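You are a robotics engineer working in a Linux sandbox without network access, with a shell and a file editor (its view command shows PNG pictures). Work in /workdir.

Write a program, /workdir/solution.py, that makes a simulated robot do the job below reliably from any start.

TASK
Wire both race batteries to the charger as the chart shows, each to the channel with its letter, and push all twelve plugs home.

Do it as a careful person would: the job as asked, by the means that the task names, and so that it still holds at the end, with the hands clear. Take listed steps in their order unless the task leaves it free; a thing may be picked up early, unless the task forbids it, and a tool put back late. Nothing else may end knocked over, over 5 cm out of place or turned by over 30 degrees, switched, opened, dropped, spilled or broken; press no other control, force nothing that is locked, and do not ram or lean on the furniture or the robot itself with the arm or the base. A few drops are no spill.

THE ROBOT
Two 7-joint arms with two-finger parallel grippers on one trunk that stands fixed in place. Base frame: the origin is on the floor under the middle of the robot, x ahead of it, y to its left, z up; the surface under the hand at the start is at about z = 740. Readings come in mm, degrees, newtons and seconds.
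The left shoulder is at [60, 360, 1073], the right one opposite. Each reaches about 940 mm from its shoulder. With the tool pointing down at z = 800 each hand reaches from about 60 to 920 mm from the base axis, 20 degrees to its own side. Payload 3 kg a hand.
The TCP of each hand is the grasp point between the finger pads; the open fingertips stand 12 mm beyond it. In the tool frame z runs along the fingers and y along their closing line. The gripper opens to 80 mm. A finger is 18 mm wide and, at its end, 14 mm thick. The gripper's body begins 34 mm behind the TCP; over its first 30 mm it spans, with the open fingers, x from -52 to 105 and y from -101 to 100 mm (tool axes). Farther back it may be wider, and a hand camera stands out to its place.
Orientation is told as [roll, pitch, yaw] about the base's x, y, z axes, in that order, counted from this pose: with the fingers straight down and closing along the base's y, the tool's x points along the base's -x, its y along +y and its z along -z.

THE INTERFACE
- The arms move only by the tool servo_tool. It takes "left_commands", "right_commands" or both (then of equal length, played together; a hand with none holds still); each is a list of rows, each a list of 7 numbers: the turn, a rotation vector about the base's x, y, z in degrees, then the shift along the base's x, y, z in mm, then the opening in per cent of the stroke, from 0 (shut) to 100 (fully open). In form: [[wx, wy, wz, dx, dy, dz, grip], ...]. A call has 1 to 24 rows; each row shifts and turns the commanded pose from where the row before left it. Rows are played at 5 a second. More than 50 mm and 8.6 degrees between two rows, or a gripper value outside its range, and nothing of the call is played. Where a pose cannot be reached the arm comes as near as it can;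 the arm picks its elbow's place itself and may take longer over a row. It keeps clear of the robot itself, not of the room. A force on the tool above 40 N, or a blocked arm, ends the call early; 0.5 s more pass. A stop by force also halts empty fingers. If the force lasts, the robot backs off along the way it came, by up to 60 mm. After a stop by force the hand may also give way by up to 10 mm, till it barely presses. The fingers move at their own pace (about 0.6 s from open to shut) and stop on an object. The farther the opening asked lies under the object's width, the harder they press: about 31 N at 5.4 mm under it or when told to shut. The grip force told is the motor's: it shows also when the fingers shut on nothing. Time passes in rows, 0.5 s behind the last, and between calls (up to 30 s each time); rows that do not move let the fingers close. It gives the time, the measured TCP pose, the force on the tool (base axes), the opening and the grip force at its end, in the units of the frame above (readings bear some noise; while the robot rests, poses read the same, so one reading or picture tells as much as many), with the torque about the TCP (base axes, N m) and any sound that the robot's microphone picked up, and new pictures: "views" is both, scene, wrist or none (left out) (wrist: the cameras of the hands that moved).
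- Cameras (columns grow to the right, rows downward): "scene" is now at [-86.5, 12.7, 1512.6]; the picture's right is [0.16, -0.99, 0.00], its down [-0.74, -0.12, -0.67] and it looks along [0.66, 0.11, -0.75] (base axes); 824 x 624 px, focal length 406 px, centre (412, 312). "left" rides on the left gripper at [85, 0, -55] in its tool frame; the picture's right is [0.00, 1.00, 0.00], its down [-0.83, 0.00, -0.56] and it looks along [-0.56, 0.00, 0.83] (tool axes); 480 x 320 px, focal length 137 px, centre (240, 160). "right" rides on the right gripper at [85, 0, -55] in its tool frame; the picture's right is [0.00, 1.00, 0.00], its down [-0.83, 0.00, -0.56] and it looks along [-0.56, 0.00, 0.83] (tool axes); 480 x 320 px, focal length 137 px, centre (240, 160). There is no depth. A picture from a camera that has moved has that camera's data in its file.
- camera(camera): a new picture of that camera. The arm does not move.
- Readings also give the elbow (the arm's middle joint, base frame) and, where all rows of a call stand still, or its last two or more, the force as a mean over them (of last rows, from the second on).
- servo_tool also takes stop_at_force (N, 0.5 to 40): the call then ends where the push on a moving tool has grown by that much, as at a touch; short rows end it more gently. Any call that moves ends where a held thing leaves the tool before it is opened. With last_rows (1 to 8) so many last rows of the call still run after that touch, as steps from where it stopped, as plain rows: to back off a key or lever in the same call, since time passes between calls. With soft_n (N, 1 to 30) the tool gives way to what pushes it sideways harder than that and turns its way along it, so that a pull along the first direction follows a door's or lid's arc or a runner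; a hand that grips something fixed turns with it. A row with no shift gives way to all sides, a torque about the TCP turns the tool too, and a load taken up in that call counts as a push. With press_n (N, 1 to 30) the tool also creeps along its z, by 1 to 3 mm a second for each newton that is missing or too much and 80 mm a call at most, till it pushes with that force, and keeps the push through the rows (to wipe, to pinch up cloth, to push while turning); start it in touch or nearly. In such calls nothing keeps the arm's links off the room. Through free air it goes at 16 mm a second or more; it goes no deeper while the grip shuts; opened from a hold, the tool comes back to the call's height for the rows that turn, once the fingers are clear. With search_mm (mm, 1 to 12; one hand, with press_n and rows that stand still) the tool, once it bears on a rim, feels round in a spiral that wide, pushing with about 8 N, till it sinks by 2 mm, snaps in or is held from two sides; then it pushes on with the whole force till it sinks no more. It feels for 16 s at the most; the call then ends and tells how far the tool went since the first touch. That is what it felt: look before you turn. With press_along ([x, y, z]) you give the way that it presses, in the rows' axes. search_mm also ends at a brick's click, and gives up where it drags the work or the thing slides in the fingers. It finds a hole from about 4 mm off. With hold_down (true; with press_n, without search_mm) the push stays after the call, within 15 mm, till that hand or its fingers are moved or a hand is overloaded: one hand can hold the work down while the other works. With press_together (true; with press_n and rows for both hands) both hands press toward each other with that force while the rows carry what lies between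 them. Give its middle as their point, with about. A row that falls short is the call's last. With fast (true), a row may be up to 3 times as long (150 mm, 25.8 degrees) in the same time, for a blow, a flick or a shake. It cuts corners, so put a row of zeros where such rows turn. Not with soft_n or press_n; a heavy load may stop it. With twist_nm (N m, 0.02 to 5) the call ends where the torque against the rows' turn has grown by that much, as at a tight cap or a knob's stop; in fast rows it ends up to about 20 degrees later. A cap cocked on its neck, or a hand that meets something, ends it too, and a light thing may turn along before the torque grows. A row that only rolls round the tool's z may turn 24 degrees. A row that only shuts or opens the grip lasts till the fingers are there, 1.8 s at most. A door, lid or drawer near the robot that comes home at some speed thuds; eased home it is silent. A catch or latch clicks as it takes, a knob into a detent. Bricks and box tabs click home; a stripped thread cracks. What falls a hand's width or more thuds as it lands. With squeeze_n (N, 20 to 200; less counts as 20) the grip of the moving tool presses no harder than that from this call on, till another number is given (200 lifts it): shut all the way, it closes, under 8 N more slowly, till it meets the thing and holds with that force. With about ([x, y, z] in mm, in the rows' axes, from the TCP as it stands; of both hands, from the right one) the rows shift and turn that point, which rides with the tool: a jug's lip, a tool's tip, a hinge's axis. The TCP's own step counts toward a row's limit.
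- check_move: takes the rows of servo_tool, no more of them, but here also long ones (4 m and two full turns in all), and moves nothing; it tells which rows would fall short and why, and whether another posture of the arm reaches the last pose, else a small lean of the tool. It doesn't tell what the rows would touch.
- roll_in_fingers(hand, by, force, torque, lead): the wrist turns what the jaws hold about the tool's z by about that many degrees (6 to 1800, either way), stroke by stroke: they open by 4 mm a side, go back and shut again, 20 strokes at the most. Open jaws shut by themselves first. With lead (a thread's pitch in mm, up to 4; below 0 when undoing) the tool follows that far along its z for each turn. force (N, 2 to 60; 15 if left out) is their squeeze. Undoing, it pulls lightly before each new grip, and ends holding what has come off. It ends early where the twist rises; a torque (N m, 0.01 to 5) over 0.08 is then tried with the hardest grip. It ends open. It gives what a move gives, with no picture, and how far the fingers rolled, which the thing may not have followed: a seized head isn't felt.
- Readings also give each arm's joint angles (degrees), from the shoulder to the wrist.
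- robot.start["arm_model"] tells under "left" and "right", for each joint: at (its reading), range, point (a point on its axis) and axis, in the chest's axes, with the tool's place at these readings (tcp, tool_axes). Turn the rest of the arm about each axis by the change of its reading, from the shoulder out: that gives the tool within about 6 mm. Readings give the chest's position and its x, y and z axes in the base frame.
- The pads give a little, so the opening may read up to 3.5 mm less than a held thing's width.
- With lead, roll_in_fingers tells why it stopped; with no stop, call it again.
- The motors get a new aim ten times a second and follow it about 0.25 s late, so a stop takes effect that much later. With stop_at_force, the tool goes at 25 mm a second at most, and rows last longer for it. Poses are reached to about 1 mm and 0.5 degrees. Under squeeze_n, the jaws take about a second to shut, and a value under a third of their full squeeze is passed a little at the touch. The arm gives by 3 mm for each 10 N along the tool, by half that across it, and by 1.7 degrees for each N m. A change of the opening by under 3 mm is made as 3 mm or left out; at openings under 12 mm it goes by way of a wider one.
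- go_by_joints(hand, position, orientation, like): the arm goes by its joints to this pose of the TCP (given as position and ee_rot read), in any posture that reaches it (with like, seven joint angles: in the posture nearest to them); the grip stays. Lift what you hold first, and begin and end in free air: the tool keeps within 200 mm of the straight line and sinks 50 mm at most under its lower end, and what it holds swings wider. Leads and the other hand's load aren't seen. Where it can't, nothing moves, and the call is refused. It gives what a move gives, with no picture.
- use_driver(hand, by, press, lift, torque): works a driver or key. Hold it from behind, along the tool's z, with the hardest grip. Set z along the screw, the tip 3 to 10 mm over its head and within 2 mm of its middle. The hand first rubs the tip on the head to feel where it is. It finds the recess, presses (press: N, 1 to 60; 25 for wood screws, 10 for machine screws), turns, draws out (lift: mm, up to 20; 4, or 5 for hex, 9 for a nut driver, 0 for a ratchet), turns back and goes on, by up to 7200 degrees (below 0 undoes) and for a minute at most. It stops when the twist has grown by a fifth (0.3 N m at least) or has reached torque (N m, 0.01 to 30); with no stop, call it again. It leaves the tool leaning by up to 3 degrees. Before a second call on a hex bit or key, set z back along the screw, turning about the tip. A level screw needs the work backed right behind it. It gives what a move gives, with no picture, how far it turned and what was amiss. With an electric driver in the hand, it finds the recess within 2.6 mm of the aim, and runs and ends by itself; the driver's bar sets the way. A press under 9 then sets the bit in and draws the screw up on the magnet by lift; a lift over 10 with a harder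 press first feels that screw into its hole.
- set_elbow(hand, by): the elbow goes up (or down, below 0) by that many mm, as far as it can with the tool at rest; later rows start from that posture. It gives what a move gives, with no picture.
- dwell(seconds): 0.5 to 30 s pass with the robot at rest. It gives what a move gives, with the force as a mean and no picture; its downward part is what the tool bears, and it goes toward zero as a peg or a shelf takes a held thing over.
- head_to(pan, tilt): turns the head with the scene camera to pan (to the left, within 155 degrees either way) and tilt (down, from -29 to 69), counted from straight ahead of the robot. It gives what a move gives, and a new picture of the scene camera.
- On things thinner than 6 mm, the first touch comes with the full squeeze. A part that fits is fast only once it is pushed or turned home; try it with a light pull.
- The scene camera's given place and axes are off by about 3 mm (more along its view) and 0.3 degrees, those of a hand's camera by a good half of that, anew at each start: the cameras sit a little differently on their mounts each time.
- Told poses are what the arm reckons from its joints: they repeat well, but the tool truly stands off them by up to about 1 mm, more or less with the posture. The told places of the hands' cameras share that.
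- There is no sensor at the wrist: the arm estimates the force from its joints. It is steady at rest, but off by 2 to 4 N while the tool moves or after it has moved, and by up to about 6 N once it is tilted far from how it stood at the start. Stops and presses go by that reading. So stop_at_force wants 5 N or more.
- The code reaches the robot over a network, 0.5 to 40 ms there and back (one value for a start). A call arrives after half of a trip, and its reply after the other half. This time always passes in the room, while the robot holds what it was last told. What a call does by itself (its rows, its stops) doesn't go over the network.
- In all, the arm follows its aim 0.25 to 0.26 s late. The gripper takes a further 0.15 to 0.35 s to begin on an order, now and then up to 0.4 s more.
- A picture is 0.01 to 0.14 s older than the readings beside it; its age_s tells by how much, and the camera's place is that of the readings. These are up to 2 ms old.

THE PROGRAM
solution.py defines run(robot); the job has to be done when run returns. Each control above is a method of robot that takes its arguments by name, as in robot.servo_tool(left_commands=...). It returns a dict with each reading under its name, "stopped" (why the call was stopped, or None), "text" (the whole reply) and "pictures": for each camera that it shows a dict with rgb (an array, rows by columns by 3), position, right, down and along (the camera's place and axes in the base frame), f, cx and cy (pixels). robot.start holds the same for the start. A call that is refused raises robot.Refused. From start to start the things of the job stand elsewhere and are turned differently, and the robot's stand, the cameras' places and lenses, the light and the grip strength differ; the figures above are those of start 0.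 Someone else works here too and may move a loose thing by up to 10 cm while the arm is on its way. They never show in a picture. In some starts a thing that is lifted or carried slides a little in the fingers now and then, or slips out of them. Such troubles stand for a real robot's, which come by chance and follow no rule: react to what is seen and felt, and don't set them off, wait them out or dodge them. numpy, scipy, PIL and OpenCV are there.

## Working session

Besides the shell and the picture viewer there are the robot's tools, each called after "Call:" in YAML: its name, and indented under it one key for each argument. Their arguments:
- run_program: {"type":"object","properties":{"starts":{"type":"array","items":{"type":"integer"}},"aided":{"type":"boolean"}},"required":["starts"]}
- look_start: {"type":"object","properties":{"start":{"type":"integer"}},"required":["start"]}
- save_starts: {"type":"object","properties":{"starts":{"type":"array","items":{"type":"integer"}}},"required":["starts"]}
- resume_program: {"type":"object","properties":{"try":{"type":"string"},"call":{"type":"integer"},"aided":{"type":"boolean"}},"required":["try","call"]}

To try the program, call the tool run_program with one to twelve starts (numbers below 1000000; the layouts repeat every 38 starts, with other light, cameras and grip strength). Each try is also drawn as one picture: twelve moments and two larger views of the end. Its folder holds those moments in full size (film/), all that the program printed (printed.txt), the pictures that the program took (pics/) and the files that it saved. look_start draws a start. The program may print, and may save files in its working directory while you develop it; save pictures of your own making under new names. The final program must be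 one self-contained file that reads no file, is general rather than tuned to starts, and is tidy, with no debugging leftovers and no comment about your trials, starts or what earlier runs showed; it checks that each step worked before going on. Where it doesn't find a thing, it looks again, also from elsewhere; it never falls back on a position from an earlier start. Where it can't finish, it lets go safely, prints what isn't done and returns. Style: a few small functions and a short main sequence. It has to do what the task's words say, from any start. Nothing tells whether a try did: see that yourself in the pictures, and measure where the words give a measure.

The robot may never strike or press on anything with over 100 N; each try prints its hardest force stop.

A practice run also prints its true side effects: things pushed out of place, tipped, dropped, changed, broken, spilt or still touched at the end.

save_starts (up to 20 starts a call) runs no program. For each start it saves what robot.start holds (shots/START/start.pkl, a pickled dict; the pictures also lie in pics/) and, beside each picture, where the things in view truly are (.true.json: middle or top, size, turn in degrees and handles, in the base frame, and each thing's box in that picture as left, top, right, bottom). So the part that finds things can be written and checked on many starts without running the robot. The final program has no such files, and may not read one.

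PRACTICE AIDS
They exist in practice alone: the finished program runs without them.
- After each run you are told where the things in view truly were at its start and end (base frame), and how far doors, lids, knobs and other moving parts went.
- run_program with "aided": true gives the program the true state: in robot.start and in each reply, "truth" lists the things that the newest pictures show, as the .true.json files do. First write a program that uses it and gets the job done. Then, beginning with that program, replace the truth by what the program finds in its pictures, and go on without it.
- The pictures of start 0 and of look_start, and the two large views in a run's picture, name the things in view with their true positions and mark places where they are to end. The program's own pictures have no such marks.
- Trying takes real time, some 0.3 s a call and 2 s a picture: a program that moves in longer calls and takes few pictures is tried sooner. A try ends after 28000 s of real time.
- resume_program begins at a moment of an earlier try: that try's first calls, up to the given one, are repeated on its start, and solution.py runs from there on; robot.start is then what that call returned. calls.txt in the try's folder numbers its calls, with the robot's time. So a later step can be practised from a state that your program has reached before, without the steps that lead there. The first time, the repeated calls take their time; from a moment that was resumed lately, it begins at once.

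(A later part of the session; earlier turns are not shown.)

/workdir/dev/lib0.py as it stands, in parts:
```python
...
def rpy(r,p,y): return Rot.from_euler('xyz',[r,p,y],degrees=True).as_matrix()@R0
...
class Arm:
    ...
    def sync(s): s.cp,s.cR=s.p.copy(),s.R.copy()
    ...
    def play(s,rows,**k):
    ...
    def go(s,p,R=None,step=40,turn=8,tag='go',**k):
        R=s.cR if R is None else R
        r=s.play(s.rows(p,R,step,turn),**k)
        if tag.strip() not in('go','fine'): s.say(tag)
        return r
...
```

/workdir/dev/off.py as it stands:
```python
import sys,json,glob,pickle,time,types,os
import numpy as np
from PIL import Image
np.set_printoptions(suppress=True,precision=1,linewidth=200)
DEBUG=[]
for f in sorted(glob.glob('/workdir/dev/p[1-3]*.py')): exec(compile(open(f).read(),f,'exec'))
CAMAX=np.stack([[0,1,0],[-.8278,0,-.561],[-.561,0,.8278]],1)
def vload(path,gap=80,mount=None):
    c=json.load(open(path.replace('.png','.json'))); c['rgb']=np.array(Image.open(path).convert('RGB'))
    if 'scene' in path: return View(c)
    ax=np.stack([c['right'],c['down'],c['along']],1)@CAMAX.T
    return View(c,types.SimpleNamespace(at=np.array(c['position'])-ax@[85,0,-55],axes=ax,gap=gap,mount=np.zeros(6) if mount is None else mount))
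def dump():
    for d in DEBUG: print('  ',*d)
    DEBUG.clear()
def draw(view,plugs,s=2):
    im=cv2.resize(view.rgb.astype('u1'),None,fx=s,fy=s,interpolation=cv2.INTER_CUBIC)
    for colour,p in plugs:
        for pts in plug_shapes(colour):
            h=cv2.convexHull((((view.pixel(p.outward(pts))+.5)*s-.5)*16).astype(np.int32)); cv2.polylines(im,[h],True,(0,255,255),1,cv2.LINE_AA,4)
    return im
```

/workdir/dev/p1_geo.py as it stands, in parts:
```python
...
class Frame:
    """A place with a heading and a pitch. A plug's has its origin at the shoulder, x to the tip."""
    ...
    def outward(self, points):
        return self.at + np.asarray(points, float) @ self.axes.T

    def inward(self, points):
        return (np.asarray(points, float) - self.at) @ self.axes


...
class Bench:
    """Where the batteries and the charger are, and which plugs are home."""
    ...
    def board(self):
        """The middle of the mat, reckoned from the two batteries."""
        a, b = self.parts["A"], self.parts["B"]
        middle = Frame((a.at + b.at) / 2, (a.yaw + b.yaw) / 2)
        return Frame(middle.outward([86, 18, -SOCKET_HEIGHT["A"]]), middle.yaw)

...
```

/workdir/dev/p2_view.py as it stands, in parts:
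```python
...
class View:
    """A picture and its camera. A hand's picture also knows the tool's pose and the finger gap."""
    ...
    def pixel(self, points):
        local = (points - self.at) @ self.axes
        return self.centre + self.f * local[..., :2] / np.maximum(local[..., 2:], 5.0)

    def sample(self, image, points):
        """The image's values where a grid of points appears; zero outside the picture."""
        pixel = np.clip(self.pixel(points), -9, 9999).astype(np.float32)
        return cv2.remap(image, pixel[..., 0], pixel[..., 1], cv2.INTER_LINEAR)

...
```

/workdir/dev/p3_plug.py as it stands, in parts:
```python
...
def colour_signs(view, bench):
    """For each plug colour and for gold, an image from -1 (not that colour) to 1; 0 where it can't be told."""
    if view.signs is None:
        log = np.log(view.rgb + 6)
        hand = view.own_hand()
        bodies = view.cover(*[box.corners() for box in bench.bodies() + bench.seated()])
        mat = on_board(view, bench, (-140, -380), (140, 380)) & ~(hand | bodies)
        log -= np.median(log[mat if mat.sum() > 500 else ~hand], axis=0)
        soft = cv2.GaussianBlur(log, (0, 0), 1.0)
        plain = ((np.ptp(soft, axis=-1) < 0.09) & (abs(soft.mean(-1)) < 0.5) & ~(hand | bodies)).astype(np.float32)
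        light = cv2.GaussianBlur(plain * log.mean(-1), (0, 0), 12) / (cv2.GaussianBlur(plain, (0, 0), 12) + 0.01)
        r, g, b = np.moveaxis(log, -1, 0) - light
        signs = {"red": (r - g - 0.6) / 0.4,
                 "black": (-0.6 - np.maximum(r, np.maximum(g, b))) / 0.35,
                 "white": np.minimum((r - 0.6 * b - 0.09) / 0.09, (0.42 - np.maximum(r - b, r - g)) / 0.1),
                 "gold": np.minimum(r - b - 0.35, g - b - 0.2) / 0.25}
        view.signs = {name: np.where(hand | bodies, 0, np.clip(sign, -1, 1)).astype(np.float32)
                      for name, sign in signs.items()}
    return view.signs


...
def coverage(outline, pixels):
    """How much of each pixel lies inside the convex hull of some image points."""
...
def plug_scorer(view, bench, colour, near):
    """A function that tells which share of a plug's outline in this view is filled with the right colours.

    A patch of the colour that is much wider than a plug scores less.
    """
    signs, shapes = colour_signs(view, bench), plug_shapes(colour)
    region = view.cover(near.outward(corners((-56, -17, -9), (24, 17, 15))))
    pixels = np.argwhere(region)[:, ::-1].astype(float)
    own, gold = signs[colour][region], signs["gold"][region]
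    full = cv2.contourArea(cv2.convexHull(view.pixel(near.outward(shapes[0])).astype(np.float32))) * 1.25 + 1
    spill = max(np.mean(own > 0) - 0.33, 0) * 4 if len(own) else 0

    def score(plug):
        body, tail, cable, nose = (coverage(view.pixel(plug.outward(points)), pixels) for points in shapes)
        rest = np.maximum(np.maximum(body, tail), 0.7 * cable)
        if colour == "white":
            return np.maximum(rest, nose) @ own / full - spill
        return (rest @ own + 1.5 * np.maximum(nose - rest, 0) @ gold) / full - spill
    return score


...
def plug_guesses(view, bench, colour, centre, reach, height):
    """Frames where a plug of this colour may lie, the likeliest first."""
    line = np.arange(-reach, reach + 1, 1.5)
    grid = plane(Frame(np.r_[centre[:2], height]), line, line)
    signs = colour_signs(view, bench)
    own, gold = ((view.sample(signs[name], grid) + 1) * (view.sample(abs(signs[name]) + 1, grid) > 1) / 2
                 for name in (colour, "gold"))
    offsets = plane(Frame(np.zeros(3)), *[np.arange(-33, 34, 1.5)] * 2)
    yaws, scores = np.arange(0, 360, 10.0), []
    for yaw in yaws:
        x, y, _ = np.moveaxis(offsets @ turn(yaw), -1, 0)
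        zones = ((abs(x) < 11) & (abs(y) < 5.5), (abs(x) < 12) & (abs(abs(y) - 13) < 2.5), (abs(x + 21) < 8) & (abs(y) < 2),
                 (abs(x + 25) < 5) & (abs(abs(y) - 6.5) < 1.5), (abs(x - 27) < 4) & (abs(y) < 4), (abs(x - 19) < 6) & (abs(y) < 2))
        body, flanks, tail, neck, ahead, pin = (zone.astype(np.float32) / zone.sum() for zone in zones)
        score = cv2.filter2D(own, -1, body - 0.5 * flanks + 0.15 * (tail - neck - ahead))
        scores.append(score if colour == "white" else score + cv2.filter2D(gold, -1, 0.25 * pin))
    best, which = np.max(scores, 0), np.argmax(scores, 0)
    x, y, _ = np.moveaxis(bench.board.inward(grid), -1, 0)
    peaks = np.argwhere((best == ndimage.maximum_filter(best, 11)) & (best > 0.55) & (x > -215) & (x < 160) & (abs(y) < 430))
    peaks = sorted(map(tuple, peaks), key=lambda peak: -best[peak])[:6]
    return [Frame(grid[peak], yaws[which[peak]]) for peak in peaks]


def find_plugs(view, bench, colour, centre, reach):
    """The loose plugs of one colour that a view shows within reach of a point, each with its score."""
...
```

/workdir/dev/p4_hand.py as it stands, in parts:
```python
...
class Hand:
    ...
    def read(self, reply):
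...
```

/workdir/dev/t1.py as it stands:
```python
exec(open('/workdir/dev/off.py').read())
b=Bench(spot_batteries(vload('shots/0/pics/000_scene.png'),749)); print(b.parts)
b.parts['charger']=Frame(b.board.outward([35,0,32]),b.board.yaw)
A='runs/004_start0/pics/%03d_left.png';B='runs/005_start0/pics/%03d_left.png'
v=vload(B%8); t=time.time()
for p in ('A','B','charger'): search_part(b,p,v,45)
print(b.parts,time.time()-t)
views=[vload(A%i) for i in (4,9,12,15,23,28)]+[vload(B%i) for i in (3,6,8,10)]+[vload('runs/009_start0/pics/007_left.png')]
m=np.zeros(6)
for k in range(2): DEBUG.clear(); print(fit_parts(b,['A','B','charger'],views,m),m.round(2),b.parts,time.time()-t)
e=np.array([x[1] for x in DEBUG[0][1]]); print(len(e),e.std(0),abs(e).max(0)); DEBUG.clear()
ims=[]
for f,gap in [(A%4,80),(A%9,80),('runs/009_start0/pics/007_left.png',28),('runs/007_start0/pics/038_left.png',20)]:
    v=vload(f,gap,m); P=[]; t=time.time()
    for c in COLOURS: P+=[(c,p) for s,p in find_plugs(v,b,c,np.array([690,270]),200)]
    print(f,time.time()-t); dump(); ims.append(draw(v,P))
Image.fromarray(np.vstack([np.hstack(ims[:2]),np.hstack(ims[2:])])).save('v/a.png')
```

Call:
resume_program:
  try: "011_start1"
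  call: 33

```text
start 1: the program ran to its end; ended at 46 s after 5 calls; force stops 0; side effects: duo balance lead a x is still touched; picture: runs/014_start1/film.png
truly, at the start (base frame, mm): red lead middle [588.0, 271.0, 752.0]; red plug middle [569.0, 177.0, 754.0], turned -179.0 degrees; red plug middle [611.0, 178.0, 754.0], turned -179.0 degrees; white lead middle [686.0, 272.0, 752.0]; white plug middle [667.0, 181.0, 754.0], turned -179.0 degrees; white plug middle [709.0, 182.0, 754.0], turned -179.0 degrees; black lead middle [784.0, 274.0, 752.0]; black plug middle [765.0, 180.0, 754.0], turned -179.0 degrees; black plug middle [807.0, 180.0, 754.0], turned -179.0 degrees; black lead middle [597.0, -345.0, 752.0]; black plug middle [574.0, -252.0, 754.0], turned 1.0 degrees; black plug middle [616.0, -251.0, 754.0], turned 1.0 degrees; red lead middle [695.0, -344.0, 752.0]; red plug middle [672.0, -251.0, 754.0], turned 1.0 degrees; red plug middle [714.0, -250.0, 754.0], turned 1.0 degrees; white lead middle [792.0, -343.0, 752.0]
truly, at the end (base frame, mm): red lead middle [588.0, 271.0, 752.0]; red plug middle [569.0, 177.0, 754.0], turned -179.0 degrees; red plug middle [611.0, 178.0, 754.0], turned -179.0 degrees; white lead middle [610.0, 81.0, 780.0]; white plug middle [683.0, -8.0, 826.0], turned -90.0 degrees; white plug middle [690.0, 171.0, 755.0], turned -70.0 degrees; black lead middle [784.0, 274.0, 752.0]; black plug middle [765.0, 180.0, 754.0], turned -179.0 degrees; black plug middle [807.0, 180.0, 754.0], turned -179.0 degrees; black lead middle [597.0, -345.0, 752.0]; black plug middle [574.0, -252.0, 754.0], turned 1.0 degrees; black plug middle [616.0, -251.0, 754.0], turned 1.0 degrees; red lead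 middle [695.0, -344.0, 752.0]; red plug middle [672.0, -251.0, 754.0], turned 1.0 degrees; red plug middle [714.0, -250.0, 754.0], turned 1.0 degrees; white lead middle [792.0, -343.0, 752.0]
41.9 L [666.8, 184.2, 792.2] [0.2, -1.1, -88.6] [2.3, 0.4, 0.4] [324.9, 346.0, 1263.9] R [757.7, -134.1, 821.8] [-0.8, -45.1, 91.4] [-6.8, -1.8, 23.6] [360.0, -350.9, 1202.1] [-3.1, 52.7, 17.5, 83.9, 43.8, 47.9, -115.1] None None
42.6 L [667.3, 183.8, 791.5] [0.2, -1.1, -88.6] [1.1, -1.1, -0.3] [324.9, 346.0, 1263.9] R [756.4, -133.6, 827.6] [-0.5, -45.1, 91.2] [-0.1, 0.6, -1.1] [358.0, -352.1, 1207.0] [-3.2, 51.8, 17.7, 84.6, 43.7, 48.1, -114.6] None None
46.2 L [680.7, -8.1, 833.6] [0.0, -0.2, 0.4] [1.2, 0.1, -0.2] [313.1, 222.0, 1226.9] R [756.4, -133.7, 827.7] [-0.5, -45.2, 91.2] [0.6, 0.7, 0.3] [358.0, -352.1, 1207.0] [-3.3, 51.8, 17.7, 84.6, 43.7, 48.1, -114.6] None None
```

```bash
cd /workdir; cat > dev/e8.py <<'E'
def run(robot):
    L=Arm(robot,'left'); L.grip=0; R=Arm(robot,'right'); R.grip=0
    def st(r): print(r['clock'],'L',r['left_position'],r['left_ee_rot'],r['left_wrist_force'],r['left_finger_gap'],'R',r['right_position'],r['right_ee_rot'],r['right_wrist_force'],r['right_elbow'],r.get('heard'),r['stopped'])
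    st(robot.start)
    p=L.p.copy(); p[2]=824
    rows=L.rows(p,L.cR,25,7); L.cp=p; rows+=[[0]*7]+L.rows(np.array([681.4,-7.3,834.4]),rpy(0,0,.7),25,7); L.sync()
    r=L.play(rows); st(r)
    robot.camera(camera='scene'); robot.camera(camera='right'); robot.camera(camera='left')
    for k in range(4):
        if r['stopped']: break
        r=L.go([678,40,834],rpy(0,0,-21),step=25,turn=7); st(r)
        r=L.go([681.4,-7.3,834.4],rpy(0,0,.7),step=25,turn=7); st(r)
E
(cat dev/lib0.py; cat dev/e8.py) > solution.py
```

```text
(no output)
```

Call:
resume_program:
  try: "011_start1"
  call: 33

```text
start 1: the program ran to its end; ended at 57 s after 12 calls; force stops 0; side effects: duo charger is still touched; duo balance lead a x is still touched; picture: runs/015_start1/film.png
truly, at the start (base frame, mm): red lead middle [588.0, 271.0, 752.0]; red plug middle [569.0, 177.0, 754.0], turned -179.0 degrees; red plug middle [611.0, 178.0, 754.0], turned -179.0 degrees; white lead middle [686.0, 272.0, 752.0]; white plug middle [667.0, 181.0, 754.0], turned -179.0 degrees; white plug middle [709.0, 182.0, 754.0], turned -179.0 degrees; black lead middle [784.0, 274.0, 752.0]; black plug middle [765.0, 180.0, 754.0], turned -179.0 degrees; black plug middle [807.0, 180.0, 754.0], turned -179.0 degrees; black lead middle [597.0, -345.0, 752.0]; black plug middle [574.0, -252.0, 754.0], turned 1.0 degrees; black plug middle [616.0, -251.0, 754.0], turned 1.0 degrees; red lead middle [695.0, -344.0, 752.0]; red plug middle [672.0, -251.0, 754.0], turned 1.0 degrees; red plug middle [714.0, -250.0, 754.0], turned 1.0 degrees; white lead middle [792.0, -343.0, 752.0]
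truly, at the end (base frame, mm): red lead middle [588.0, 271.0, 752.0]; red plug middle [569.0, 177.0, 755.0], turned -179.0 degrees; red plug middle [611.0, 178.0, 755.0], turned -179.0 degrees; white lead middle [609.0, 80.0, 778.0]; white plug middle [683.0, -8.0, 826.0], turned -90.0 degrees; white plug middle [689.0, 162.0, 755.0], turned -78.0 degrees; black lead middle [784.0, 274.0, 752.0]; black plug middle [765.0, 180.0, 754.0], turned -179.0 degrees; black plug middle [807.0, 180.0, 754.0], turned -179.0 degrees; black lead middle [597.0, -345.0, 752.0]; black plug middle [574.0, -252.0, 754.0], turned 1.0 degrees; black plug middle [616.0, -251.0, 754.0], turned 1.0 degrees; red lead middle [695.0, -344.0, 752.0]; red plug middle [672.0, -251.0, 754.0], turned 1.0 degrees; red plug middle [714.0, -250.0, 754.0], turned 1.0 degrees; white lead middle [792.0, -343.0, 752.0]
41.9 L [666.8, 184.2, 792.2] [0.2, -1.1, -88.6] [2.3, 0.4, 0.4] 11.2 R [757.7, -134.1, 821.8] [-0.8, -45.1, 91.4] [-6.8, -1.8, 23.6] [360.0, -350.9, 1202.1] None None
45.8 L [680.5, -7.8, 834.3] [0.1, -0.2, 0.3] [1.5, -0.3, -1.6] 11.2 R [757.8, -134.2, 821.8] [-0.9, -45.1, 91.5] [-6.6, -2.6, 26.1] [360.0, -350.9, 1202.1] None None
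47.1 L [676.9, 39.4, 834.3] [0.0, 0.0, -20.8] [1.5, -1.1, -0.5] 11.2 R [757.8, -134.2, 821.8] [-0.9, -45.1, 91.5] [-2.5, 0.0, 21.7] [360.0, -350.9, 1202.1] None None
48.4 L [681.0, -6.9, 834.2] [-0.1, -0.1, 0.6] [1.7, 0.0, 0.0] 11.2 R [757.9, -134.2, 821.8] [-0.9, -45.0, 91.4] [2.5, 3.7, 13.0] [360.0, -350.9, 1202.1] None None
49.9 L [677.8, 39.7, 833.4] [-0.1, -0.2, -20.6] [1.1, -0.4, 1.1] 11.2 R [757.9, -134.2, 821.8] [-0.9, -45.2, 91.5] [-4.0, -1.0, 24.5] [360.1, -352.0, 1202.0] None None
51.2 L [680.8, -7.5, 834.7] [0.0, -0.2, 0.4] [0.9, 1.1, 0.4] 11.2 R [757.9, -134.2, 821.9] [-0.9, -45.1, 91.5] [-3.6, -0.2, 22.8] [360.1, -352.0, 1202.0] None None
52.6 L [678.1, 40.1, 833.9] [0.0, -0.1, -20.7] [0.8, -1.1, 0.6] 11.2 R [758.0, -134.2, 821.8] [-0.9, -45.1, 91.5] [-0.7, 1.2, 20.0] [360.1, -352.0, 1202.0] None None
53.9 L [681.0, -7.2, 834.4] [-0.1, -0.1, 0.4] [2.7, 0.7, 0.1] 11.2 R [758.0, -134.2, 821.9] [-0.9, -45.1, 91.4] [-3.0, -1.2, 20.6] [360.1, -352.0, 1202.0] None None
56.0 L [678.0, 40.0, 833.2] [-0.1, -0.1, -20.7] [1.5, -0.9, -0.3] 11.2 R [758.1, -134.3, 821.8] [-0.9, -45.1, 91.5] [-5.6, -2.2, 25.3] [360.1, -352.0, 1202.0] None None
57.4 L [681.1, -7.9, 833.9] [0.0, -0.1, 0.4] [1.2, 0.6, 1.0] 11.2 R [758.1, -134.3, 821.8] [-0.9, -45.1, 91.4] [-5.7, -5.0, 28.7] [360.1, -352.0, 1202.0] None None
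```

```bash
cd /workdir; python3 - <<'E'
p='/workdir/dev/p3_plug.py'; s=open(p).read()
s=s.replace('''"red": (r - g - 0.6) / 0.4,
                 "black": (-0.6 - np.maximum(r, np.maximum(g, b))) / 0.35,''','''"red": (r - g - 0.5) / 0.3,
                 "black": (-0.4 - np.maximum(r - 0.2, np.maximum(g, b))) / 0.2,''')
old=s[s.index("    spill = max("):s.index("    return score\n")]
new='''    beside = [view.sample(signs[colour], near.outward(np.linspace([[-24, y, -3]], [[0, y, -3]], 12))) for y in (-16, 16)]
    spill = max(np.mean(np.maximum(side, 0)) for side in beside)

    def score(plug):
        body, tail, cable, nose = (coverage(view.pixel(plug.outward(points)), pixels) for points in shapes)
        rest = np.maximum(np.maximum(body, tail), 0.7 * cable)
        if colour == "white":
            return np.maximum(rest, nose) @ own / full - spill
        return (rest @ own + 1.5 * np.maximum(nose - rest, 0) @ gold) / full - spill
'''
s=s.replace(old,new).replace("(x > -215)","(x > -170)")
open(p,'w').write(s)
E
cat > dev/t3.py <<'E'
exec(open('/workdir/dev/off.py').read())
def load(f):
    d=pickle.load(open(f,'rb')); v=View.__new__(View); v.__dict__.update(d['view']); v.rgb=v.rgb.astype(np.float32)
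    b=Bench({k:Frame(*x) for k,x in d['parts'].items()}); b.home=d['home']; return v,b,d
if __name__=='__main__':
  ims=[]
  for f in sys.argv[1:]:
    v,b,d=load(f); t=time.time(); P=[]; out=[]
    for c in COLOURS:
        for s,p in find_plugs(v,b,c,b.board.outward([-20,d['sign']*160,0]),240):
            P.append((c,p)); m=p.outward([-9.5 if c!='white' else -12.5,0,0]); T=[x for x in d['truth'] if c in x['name']]
            e=min([m-x['centre'] for x in T],key=np.linalg.norm) if T else np.zeros(3)+99
            out.append('%s %.2f'%(c[0],s)+(' e%.0f'%np.linalg.norm(e) if np.linalg.norm(e)<30 else ' ?(%.0f %.0f)'%tuple(b.board.inward(m)[:2])))
    print(f[5:],'%.1fs'%(time.time()-t),' | '.join(out))
    if os.environ.get('V'): dump()
    DEBUG.clear(); ims.append(draw(v,P))
  ims=ims[:6]+[0*ims[0]]*(len(ims[:6])%2)
  Image.fromarray(np.vstack([np.hstack(ims[i:i+2]) for i in range(0,len(ims),2)])).save('v/a.png')
E
python3 dev/t3.py runs/011_start*/see*.pkl
```

```text
011_start1/see001.pkl 1.7s r 0.79 e2 | r 0.83 e1 | b 0.81 e2 | b 0.85 e1 | b 0.42 ?(-181 171) | w 1.00 e1 | w 1.04 e2
011_start1/see002.pkl 1.7s r 0.77 e1 | r 0.76 e2 | b 0.82 e2 | b 0.81 e2 | w 0.79 e1 | w 0.90 e2
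011_start1/see003.pkl 1.7s r 0.81 e1 | r 0.45 e1 | b 0.83 e2 | b 0.83 e2 | b 0.52 ?(-49 119) | w 0.96 e1
011_start2/see001.pkl 1.6s r 0.95 e2 | r 0.99 e2 | b 0.71 e2 | w 0.95 ?(83 -218) | w 0.85 ?(126 -218)
011_start2/see002.pkl 2.5s r 0.76 e2 | r 0.83 e2 | b 0.68 ?(172 -78) | w 0.64 ?(83 -218) | w 0.64 ?(126 -217) | w 0.54 ?(-172 -296)
011_start2/see003.pkl 1.8s r 1.11 e4 | r 0.80 e3 | b 0.53 e3 | b 0.49 ?(-49 -133) | w 0.68 ?(129 -216) | w 0.93 ?(85 -216)
011_start2/see004.pkl 2.5s r 0.73 e3 | r 0.96 e4 | w 0.64 ?(132 -213) | w 0.73 ?(88 -215) | w 0.91 ?(-166 -264)
011_start4/see001.pkl 1.4s r 0.80 e1 | r 0.84 e1 | b 0.84 e1 | b 0.80 e2 | w 1.02 e1 | w 0.95 e2
011_start4/see002.pkl 2.0s r 0.81 e1 | r 0.80 e1 | b 0.83 e1 | b 0.83 e1 | w 0.78 e1 | w 0.87 e1
011_start5/see001.pkl 1.9s r 1.01 e1 | r 1.02 e1 | b 0.91 e2 | b 0.44 e5 | w 0.86 ?(125 -218) | w 0.94 ?(83 -218)
011_start5/see002.pkl 2.2s r 0.82 e2 | r 0.90 e2 | b 0.44 e9 | w 0.73 ?(83 -218) | w 0.68 ?(126 -218)
```

```bash
cd /workdir; python3 - <<'E'
import sys; sys.argv=['x']; __name__='m'
exec(open('/workdir/dev/t3.py').read())
ims=[]
for f in ['runs/011_start2/see001.pkl','runs/011_start5/see001.pkl','runs/011_start5/see002.pkl']:
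    v,b,d=load(f); S=colour_signs(v,b)
    row=[v.rgb]+[np.repeat((S[k][...,None]+1)*127,3,2) for k in ('black','white','gold')]
    ims.append(np.hstack(row))
Image.fromarray(np.vstack(ims).astype('u1')).save('v/a.png')
E
```

```text
(no output)
```

View /workdir/v/a.png

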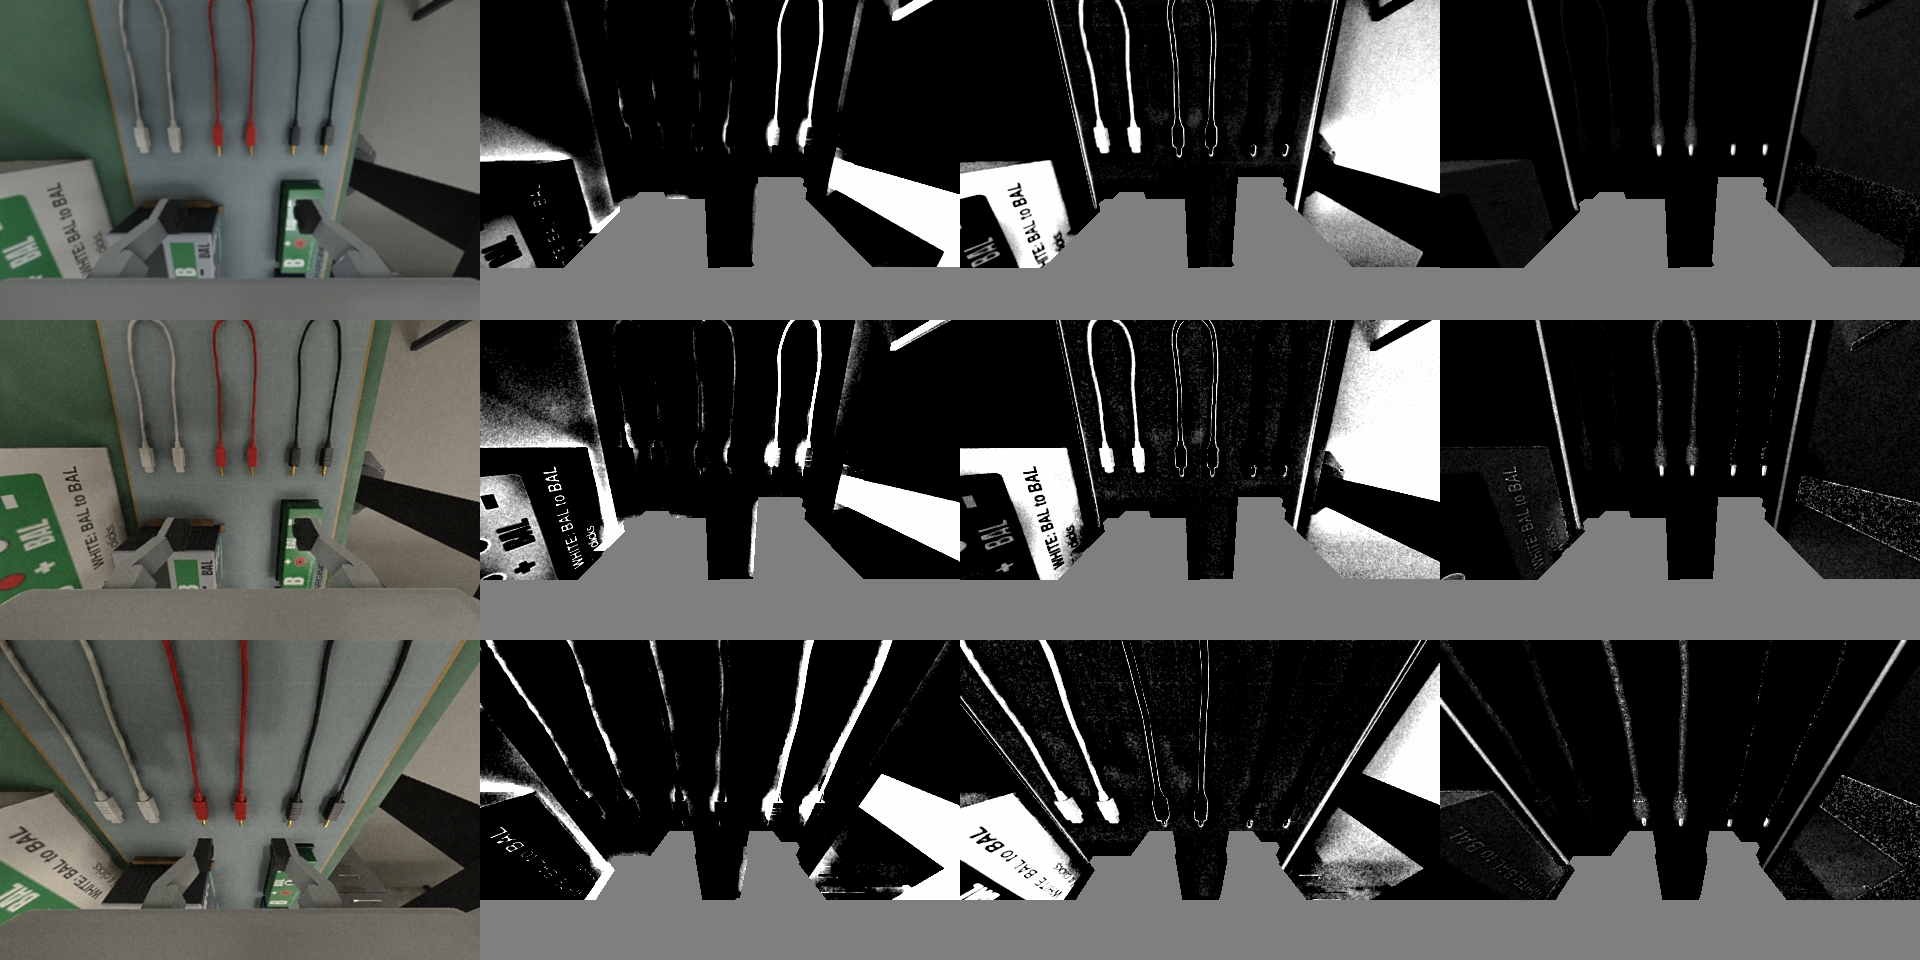

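```bash
cd /workdir; python3 - <<'E'
import sys; sys.argv=['x']; __name__='m'
exec(open('/workdir/dev/t3.py').read())
np.set_printoptions(precision=2)
ims=[]
for f in ['runs/011_start2/see001.pkl','runs/011_start2/see002.pkl','runs/011_start5/see001.pkl','runs/011_start5/see002.pkl','runs/011_start1/see001.pkl','runs/011_start4/see002.pkl']:
    v,b,d=load(f); log=cv2.GaussianBlur(np.log(v.rgb+6),(0,0),.7); print(f)
    crops=[]
    for t in d['truth']:
        c=np.array(t['centre'],float)
        if d['sign']*b.board.inward(c)[1]<0: continue
        P=Frame(c,t['yaw']+90)
        s=lambda x,y,z: v.sample(log,P.outward(np.linspace([[x-6,y,z]],[[x+6,y,z]],6))).mean((0,1))
        m=(s(-2,20,-5)+s(-2,-20,-5))/2
        if 'black' in t['name']:
            print('  ',t['name'],'top',s(-2,0,5.5)-m,'beside',s(-2,8,-5)-m,s(-2,-8,-5)-m,'mat',np.exp(m).round())
            u,w=v.pixel(c).round().astype(int); crops.append(cv2.resize(v.rgb[w-30:w+25,u-25:u+25],None,fx=6,fy=6,interpolation=cv2.INTER_CUBIC))
    ims.append(np.hstack(crops[:2]))
Image.fromarray(np.clip(np.vstack([np.hstack(ims[:3]),np.hstack(ims[3:])])*1.3,0,255).astype('u1')).save('v/a.png')
E
```

```text
runs/011_start2/see001.pkl
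   black plug top [-0.26 -0.34 -0.36] beside [-0.24 -0.31 -0.33] [-0.52 -0.49 -0.49] mat [110. 121. 124.]
   black plug top [-0.59 -0.68 -0.69] beside [-0.48 -0.54 -0.54] [-0.43 -0.41 -0.41] mat [107. 117. 120.]
runs/011_start2/see002.pkl
   black plug top [-0.22 -0.29 -0.29] beside [-0.4  -0.47 -0.47] [-0.63 -0.61 -0.62] mat [116. 127. 130.]
   black plug top [-0.15 -0.22 -0.21] beside [-0.28 -0.35 -0.35] [-0.66 -0.63 -0.63] mat [115. 126. 129.]
runs/011_start5/see001.pkl
   black plug top [-0.3  -0.37 -0.38] beside [-0.28 -0.36 -0.36] [-0.74 -0.74 -0.75] mat [111. 116. 111.]
   black plug top [-0.61 -0.68 -0.71] beside [-0.49 -0.54 -0.57] [-0.72 -0.73 -0.76] mat [104. 108. 103.]
runs/011_start5/see002.pkl
   black plug top [-0.12 -0.2  -0.21] beside [-0.25 -0.33 -0.34] [-0.96 -0.93 -0.97] mat [125. 130. 125.]
   black plug top [-0.23 -0.33 -0.34] beside [-0.39 -0.48 -0.5 ] [-0.84 -0.83 -0.86] mat [121. 126. 121.]
runs/011_start1/see001.pkl
   black plug top [-1.03 -1.09 -1.08] beside [-1.06 -1.09 -1.07] [-0.13 -0.12 -0.12] mat [113. 127. 133.]
   black plug top [-1.05 -1.1  -1.1 ] beside [-1.05 -1.11 -1.09] [-0.2  -0.18 -0.18] mat [109. 123. 129.]
runs/011_start4/see002.pkl
   black plug top [-1.05 -1.12 -1.1 ] beside [-1.09 -1.16 -1.13] [-0.22 -0.21 -0.2 ] mat [101. 112. 121.]
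   black plug top [-0.71 -0.77 -0.73] beside [-0.78 -0.83 -0.8 ] [0.12 0.12 0.11] mat [78. 88. 96.]
```

View /workdir/v/a.png

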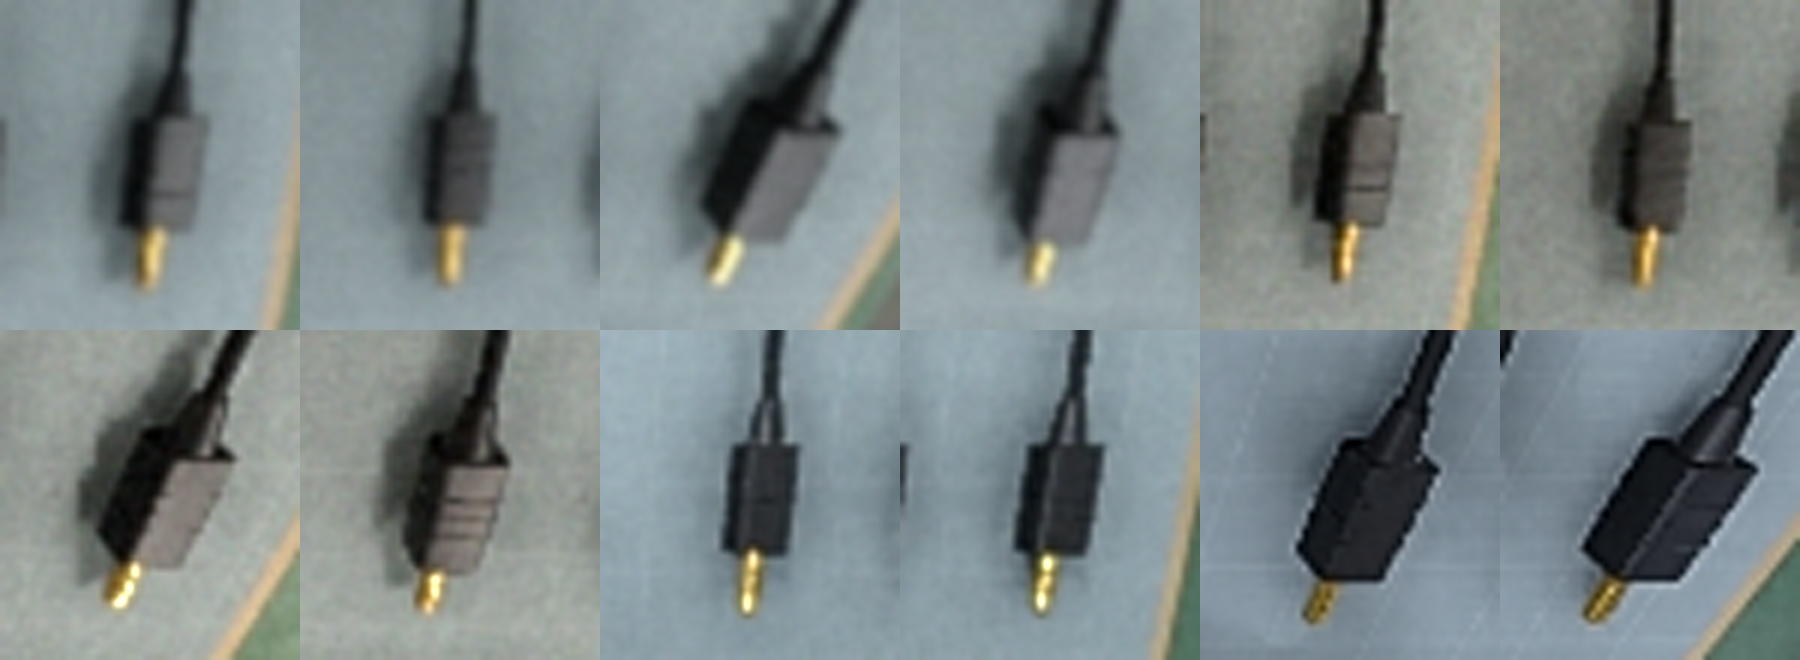

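```bash
cd /workdir; python3 - <<'E'
p='/workdir/dev/p3_plug.py'; s=open(p).read()
s=s.replace('''                 "black": (-0.4 - np.maximum(r - 0.2, np.maximum(g, b))) / 0.2,''','''                 "black": np.min([(8 * np.clip(tint, -0.03, 0.09) - g - 0.72) / 0.25, (-0.1 - g) / 0.12, (0.35 - r + g) / 0.1], 0),''')
s=s.replace('''        signs = {"red"''','''        tint = soft[..., 0] - soft[..., 1]
        signs = {"red"''')
s=s.replace("1.5 * np.maximum(nose - rest, 0) @ gold","2.5 * np.maximum(nose - rest, 0) @ gold")
s=s.replace('''"gold": np.minimum(r - b - 0.35, g - b - 0.2) / 0.25''','''"gold": np.minimum(r - b - 0.28, g - b - 0.17) / 0.15''')
open(p,'w').write(s)
E
python3 dev/t3.py runs/011_start*/see*.pkl; python3 dev/t1.py | tail -n +6 | grep -v white | cut -c1-70
```

```text
011_start1/see001.pkl 1.7s r 0.89 e2 | r 0.94 e2 | b 0.72 e2 | b 0.68 e1 | b 0.61 ?(159 99) | w 1.00 e1 | w 1.04 e2
011_start1/see002.pkl 2.5s r 0.81 e1 | r 0.79 e2 | b 0.68 e2 | b 0.71 e2 | w 0.79 e1 | w 0.90 e2
011_start1/see003.pkl 1.3s r 0.92 e1 | r 0.55 e1 | b 0.67 e2 | b 0.60 e2 | w 0.96 e1
011_start2/see001.pkl 1.8s r 1.08 e2 | r 1.13 e2 | b 0.49 e1 | w 0.95 ?(83 -218) | w 0.85 ?(126 -218)
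011_start2/see002.pkl 2.5s r 0.82 e2 | r 0.92 e3 | b 0.66 ?(184 -63) | w 0.64 ?(83 -218) | w 0.64 ?(126 -217) | w 0.54 ?(-172 -296)
011_start2/see003.pkl 1.7s r 1.25 e4 | r 0.93 e3 | b 0.60 e3 | w 0.68 ?(129 -216) | w 0.93 ?(85 -216)
011_start2/see004.pkl 3.2s r 1.03 e3 | r 0.83 e4 | b 0.71 ?(-165 -142) | w 0.64 ?(132 -213) | w 0.73 ?(88 -215) | w 0.91 ?(-166 -264)
011_start4/see001.pkl 1.5s r 0.90 e1 | r 0.95 e1 | b 0.78 e1 | b 0.75 e2 | w 1.02 e1 | w 0.95 e2
011_start4/see002.pkl 1.9s r 0.87 e1 | r 0.86 e1 | b 0.80 e1 | b 0.80 e2 | w 0.78 e1 | w 0.87 e1
011_start5/see001.pkl 1.9s r 1.13 e1 | r 1.15 e1 | b 0.88 e2 | b 0.57 e2 | b 0.50 ?(165 -101) | w 0.86 ?(125 -218) | w 0.94 ?(83 -218)
011_start5/see002.pkl 2.1s r 0.88 e2 | r 0.97 e2 | b 0.54 e2 | w 0.73 ?(83 -218) | w 0.68 ?(126 -218)
runs/004_start0/pics/004_left.png 1.3493692874908447
   plug red [633.4 277.3 754.4] -91 [0.99, 0.28]
   plug red [591.3 278.  754.3] -91 [1.08, 0.27]
   plug black [789.9 273.1 754.3] -89 [0.1]
runs/004_start0/pics/009_left.png 2.0537707805633545
   plug red [590.7 279.2 754.3] -91 [0.85, 0.42]
   plug red [632.8 278.6 754.3] -92 [0.83, 0.47]
   plug black [786.2 275.7 754.2] -90 [0.76, 0.34]
   plug black [828.1 274.7 754.2] -89 [0.72, 0.25]
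runs/009_start0/pics/007_left.png 3.3018102645874023
   plug red [591.  277.9 754.3] -92 [0.97, 0.3]
   plug red [633.  277.1 754.3] -91 [0.94, 0.54]
   plug black [787.2 273.8 754.3] -90 [0.85, 0.19]
   plug black [829.3 273.  754.3] -91 [0.37]
   plug black [682.1 313.6 754.4] -166 [0.15, 0.06]
runs/007_start0/pics/038_left.png 0.992788553237915
   plug black [792.2 261.9 754.3] -78 [0.13]
```

```bash
cd /workdir; python3 - <<'E'
p='/workdir/dev/p3_plug.py'; s=open(p).read()
s=s.replace("(8 * np.clip(tint, -0.03, 0.09) - g - 0.72) / 0.25","(9 * np.clip(tint, -0.025, 0.08) - g - 0.58) / 0.25")
s=s.replace("for y in (-16, 16)]","for y in (-21, 21)]")
s=s.replace("(x > -170) & (x < 160)","(x > -165) & (x < 148)")
s=s.replace("(best > 0.55)","(best > 0.5)")
open(p,'w').write(s)
E
python3 dev/t3.py runs/011_start*/see*.pkl; python3 dev/t1.py | tail -n +6 | grep -v "white\|red" | cut -c1-70; V=1 python3 dev/t3.py runs/011_start2/see00[12].pkl | grep black
```

```text
011_start1/see001.pkl 1.6s r 0.89 e2 | r 0.94 e2 | b 0.82 e2 | b 0.81 e1 | w 1.00 e1 | w 1.04 e2
011_start1/see002.pkl 2.3s r 0.81 e1 | r 0.79 e2 | b 0.73 e2 | b 0.76 e2 | w 0.79 e1 | w 0.90 e2
011_start1/see003.pkl 1.3s b 0.79 e2 | b 0.73 e1 | w 0.96 e1
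011_start2/see001.pkl 1.6s r 1.08 e2 | r 1.13 e2 | b 0.67 e1 | b 0.56 e1 | w 0.95 ?(83 -218) | w 0.85 ?(126 -218)
011_start2/see002.pkl 2.3s r 0.82 e2 | r 0.92 e3 | b 0.55 e2 | w 0.64 ?(83 -218) | w 0.64 ?(126 -217)
011_start2/see003.pkl 1.8s r 1.25 e4 | r 0.93 e3 | b 0.71 e3 | b 0.88 e3 | w 0.68 ?(129 -216) | w 0.93 ?(85 -216)
011_start2/see004.pkl 3.3s r 1.03 e3 | b 0.61 e3 | b 0.63 e3 | b 0.72 ?(-196 -122) | b 0.63 ?(-182 -132) | b 0.72 ?(-166 33) | w 0.64 ?(132 -213) | w 0.73 ?(88 -215) | w 0.96 ?(-166 -264)
011_start4/see001.pkl 1.4s r 0.90 e1 | r 0.95 e1 | b 0.85 e1 | b 0.84 e2 | w 1.02 e1 | w 0.95 e2
011_start4/see002.pkl 1.8s r 0.87 e1 | r 0.86 e1 | b 0.82 e1 | b 0.83 e1 | w 0.78 e1 | w 0.87 e1
011_start5/see001.pkl 1.5s r 1.13 e1 | r 1.15 e1 | b 1.00 e2 | b 0.81 e2 | w 0.86 ?(125 -218) | w 0.94 ?(83 -218)
011_start5/see002.pkl 1.9s r 0.88 e2 | r 0.97 e2 | b 0.70 e2 | b 0.59 e4 | w 0.73 ?(83 -218) | w 0.72 ?(126 -218)
runs/004_start0/pics/004_left.png 1.4744889736175537
   plug black [789.9 273.1 754.3] -89 [0.74, 0.22]
   plug black [832.6 273.  754.3] -91 [0.25]
runs/004_start0/pics/009_left.png 2.2578747272491455
   plug black [786.2 275.7 754.2] -90 [0.8, 0.36]
   plug black [828.  275.  754.3] -90 [0.84, 0.36]
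runs/009_start0/pics/007_left.png 3.5283889770507812
   plug black [787.1 273.8 754.3] -90 [0.92, 0.26]
   plug black [829.3 273.  754.3] -90 [0.95, 0.25]
   plug black [681.8 310.6 754.4] -168 [0.18, 0.09]
runs/007_start0/pics/038_left.png 1.129117727279663
   plug black [787.1 273.5 754.3] -92 [0.27, 0.04]
   plug black [832.2 269.8 754.3] -88 [0.23]
   plug black [ 608.6 -266.8  754.4] 91 [0.67, 0.12]
   plug black [ 566.4 -266.8  754.4] 91 [0.56, 0.04]
   plug black [ 566.6 -267.4  754.5] 91 [0.55, 0.19]
   plug black [ 608.6 -267.7  754.4] 91 [0.42, 0.06]
   plug black [ 514.1 -281.9  754.7] -3 [0.42]
```

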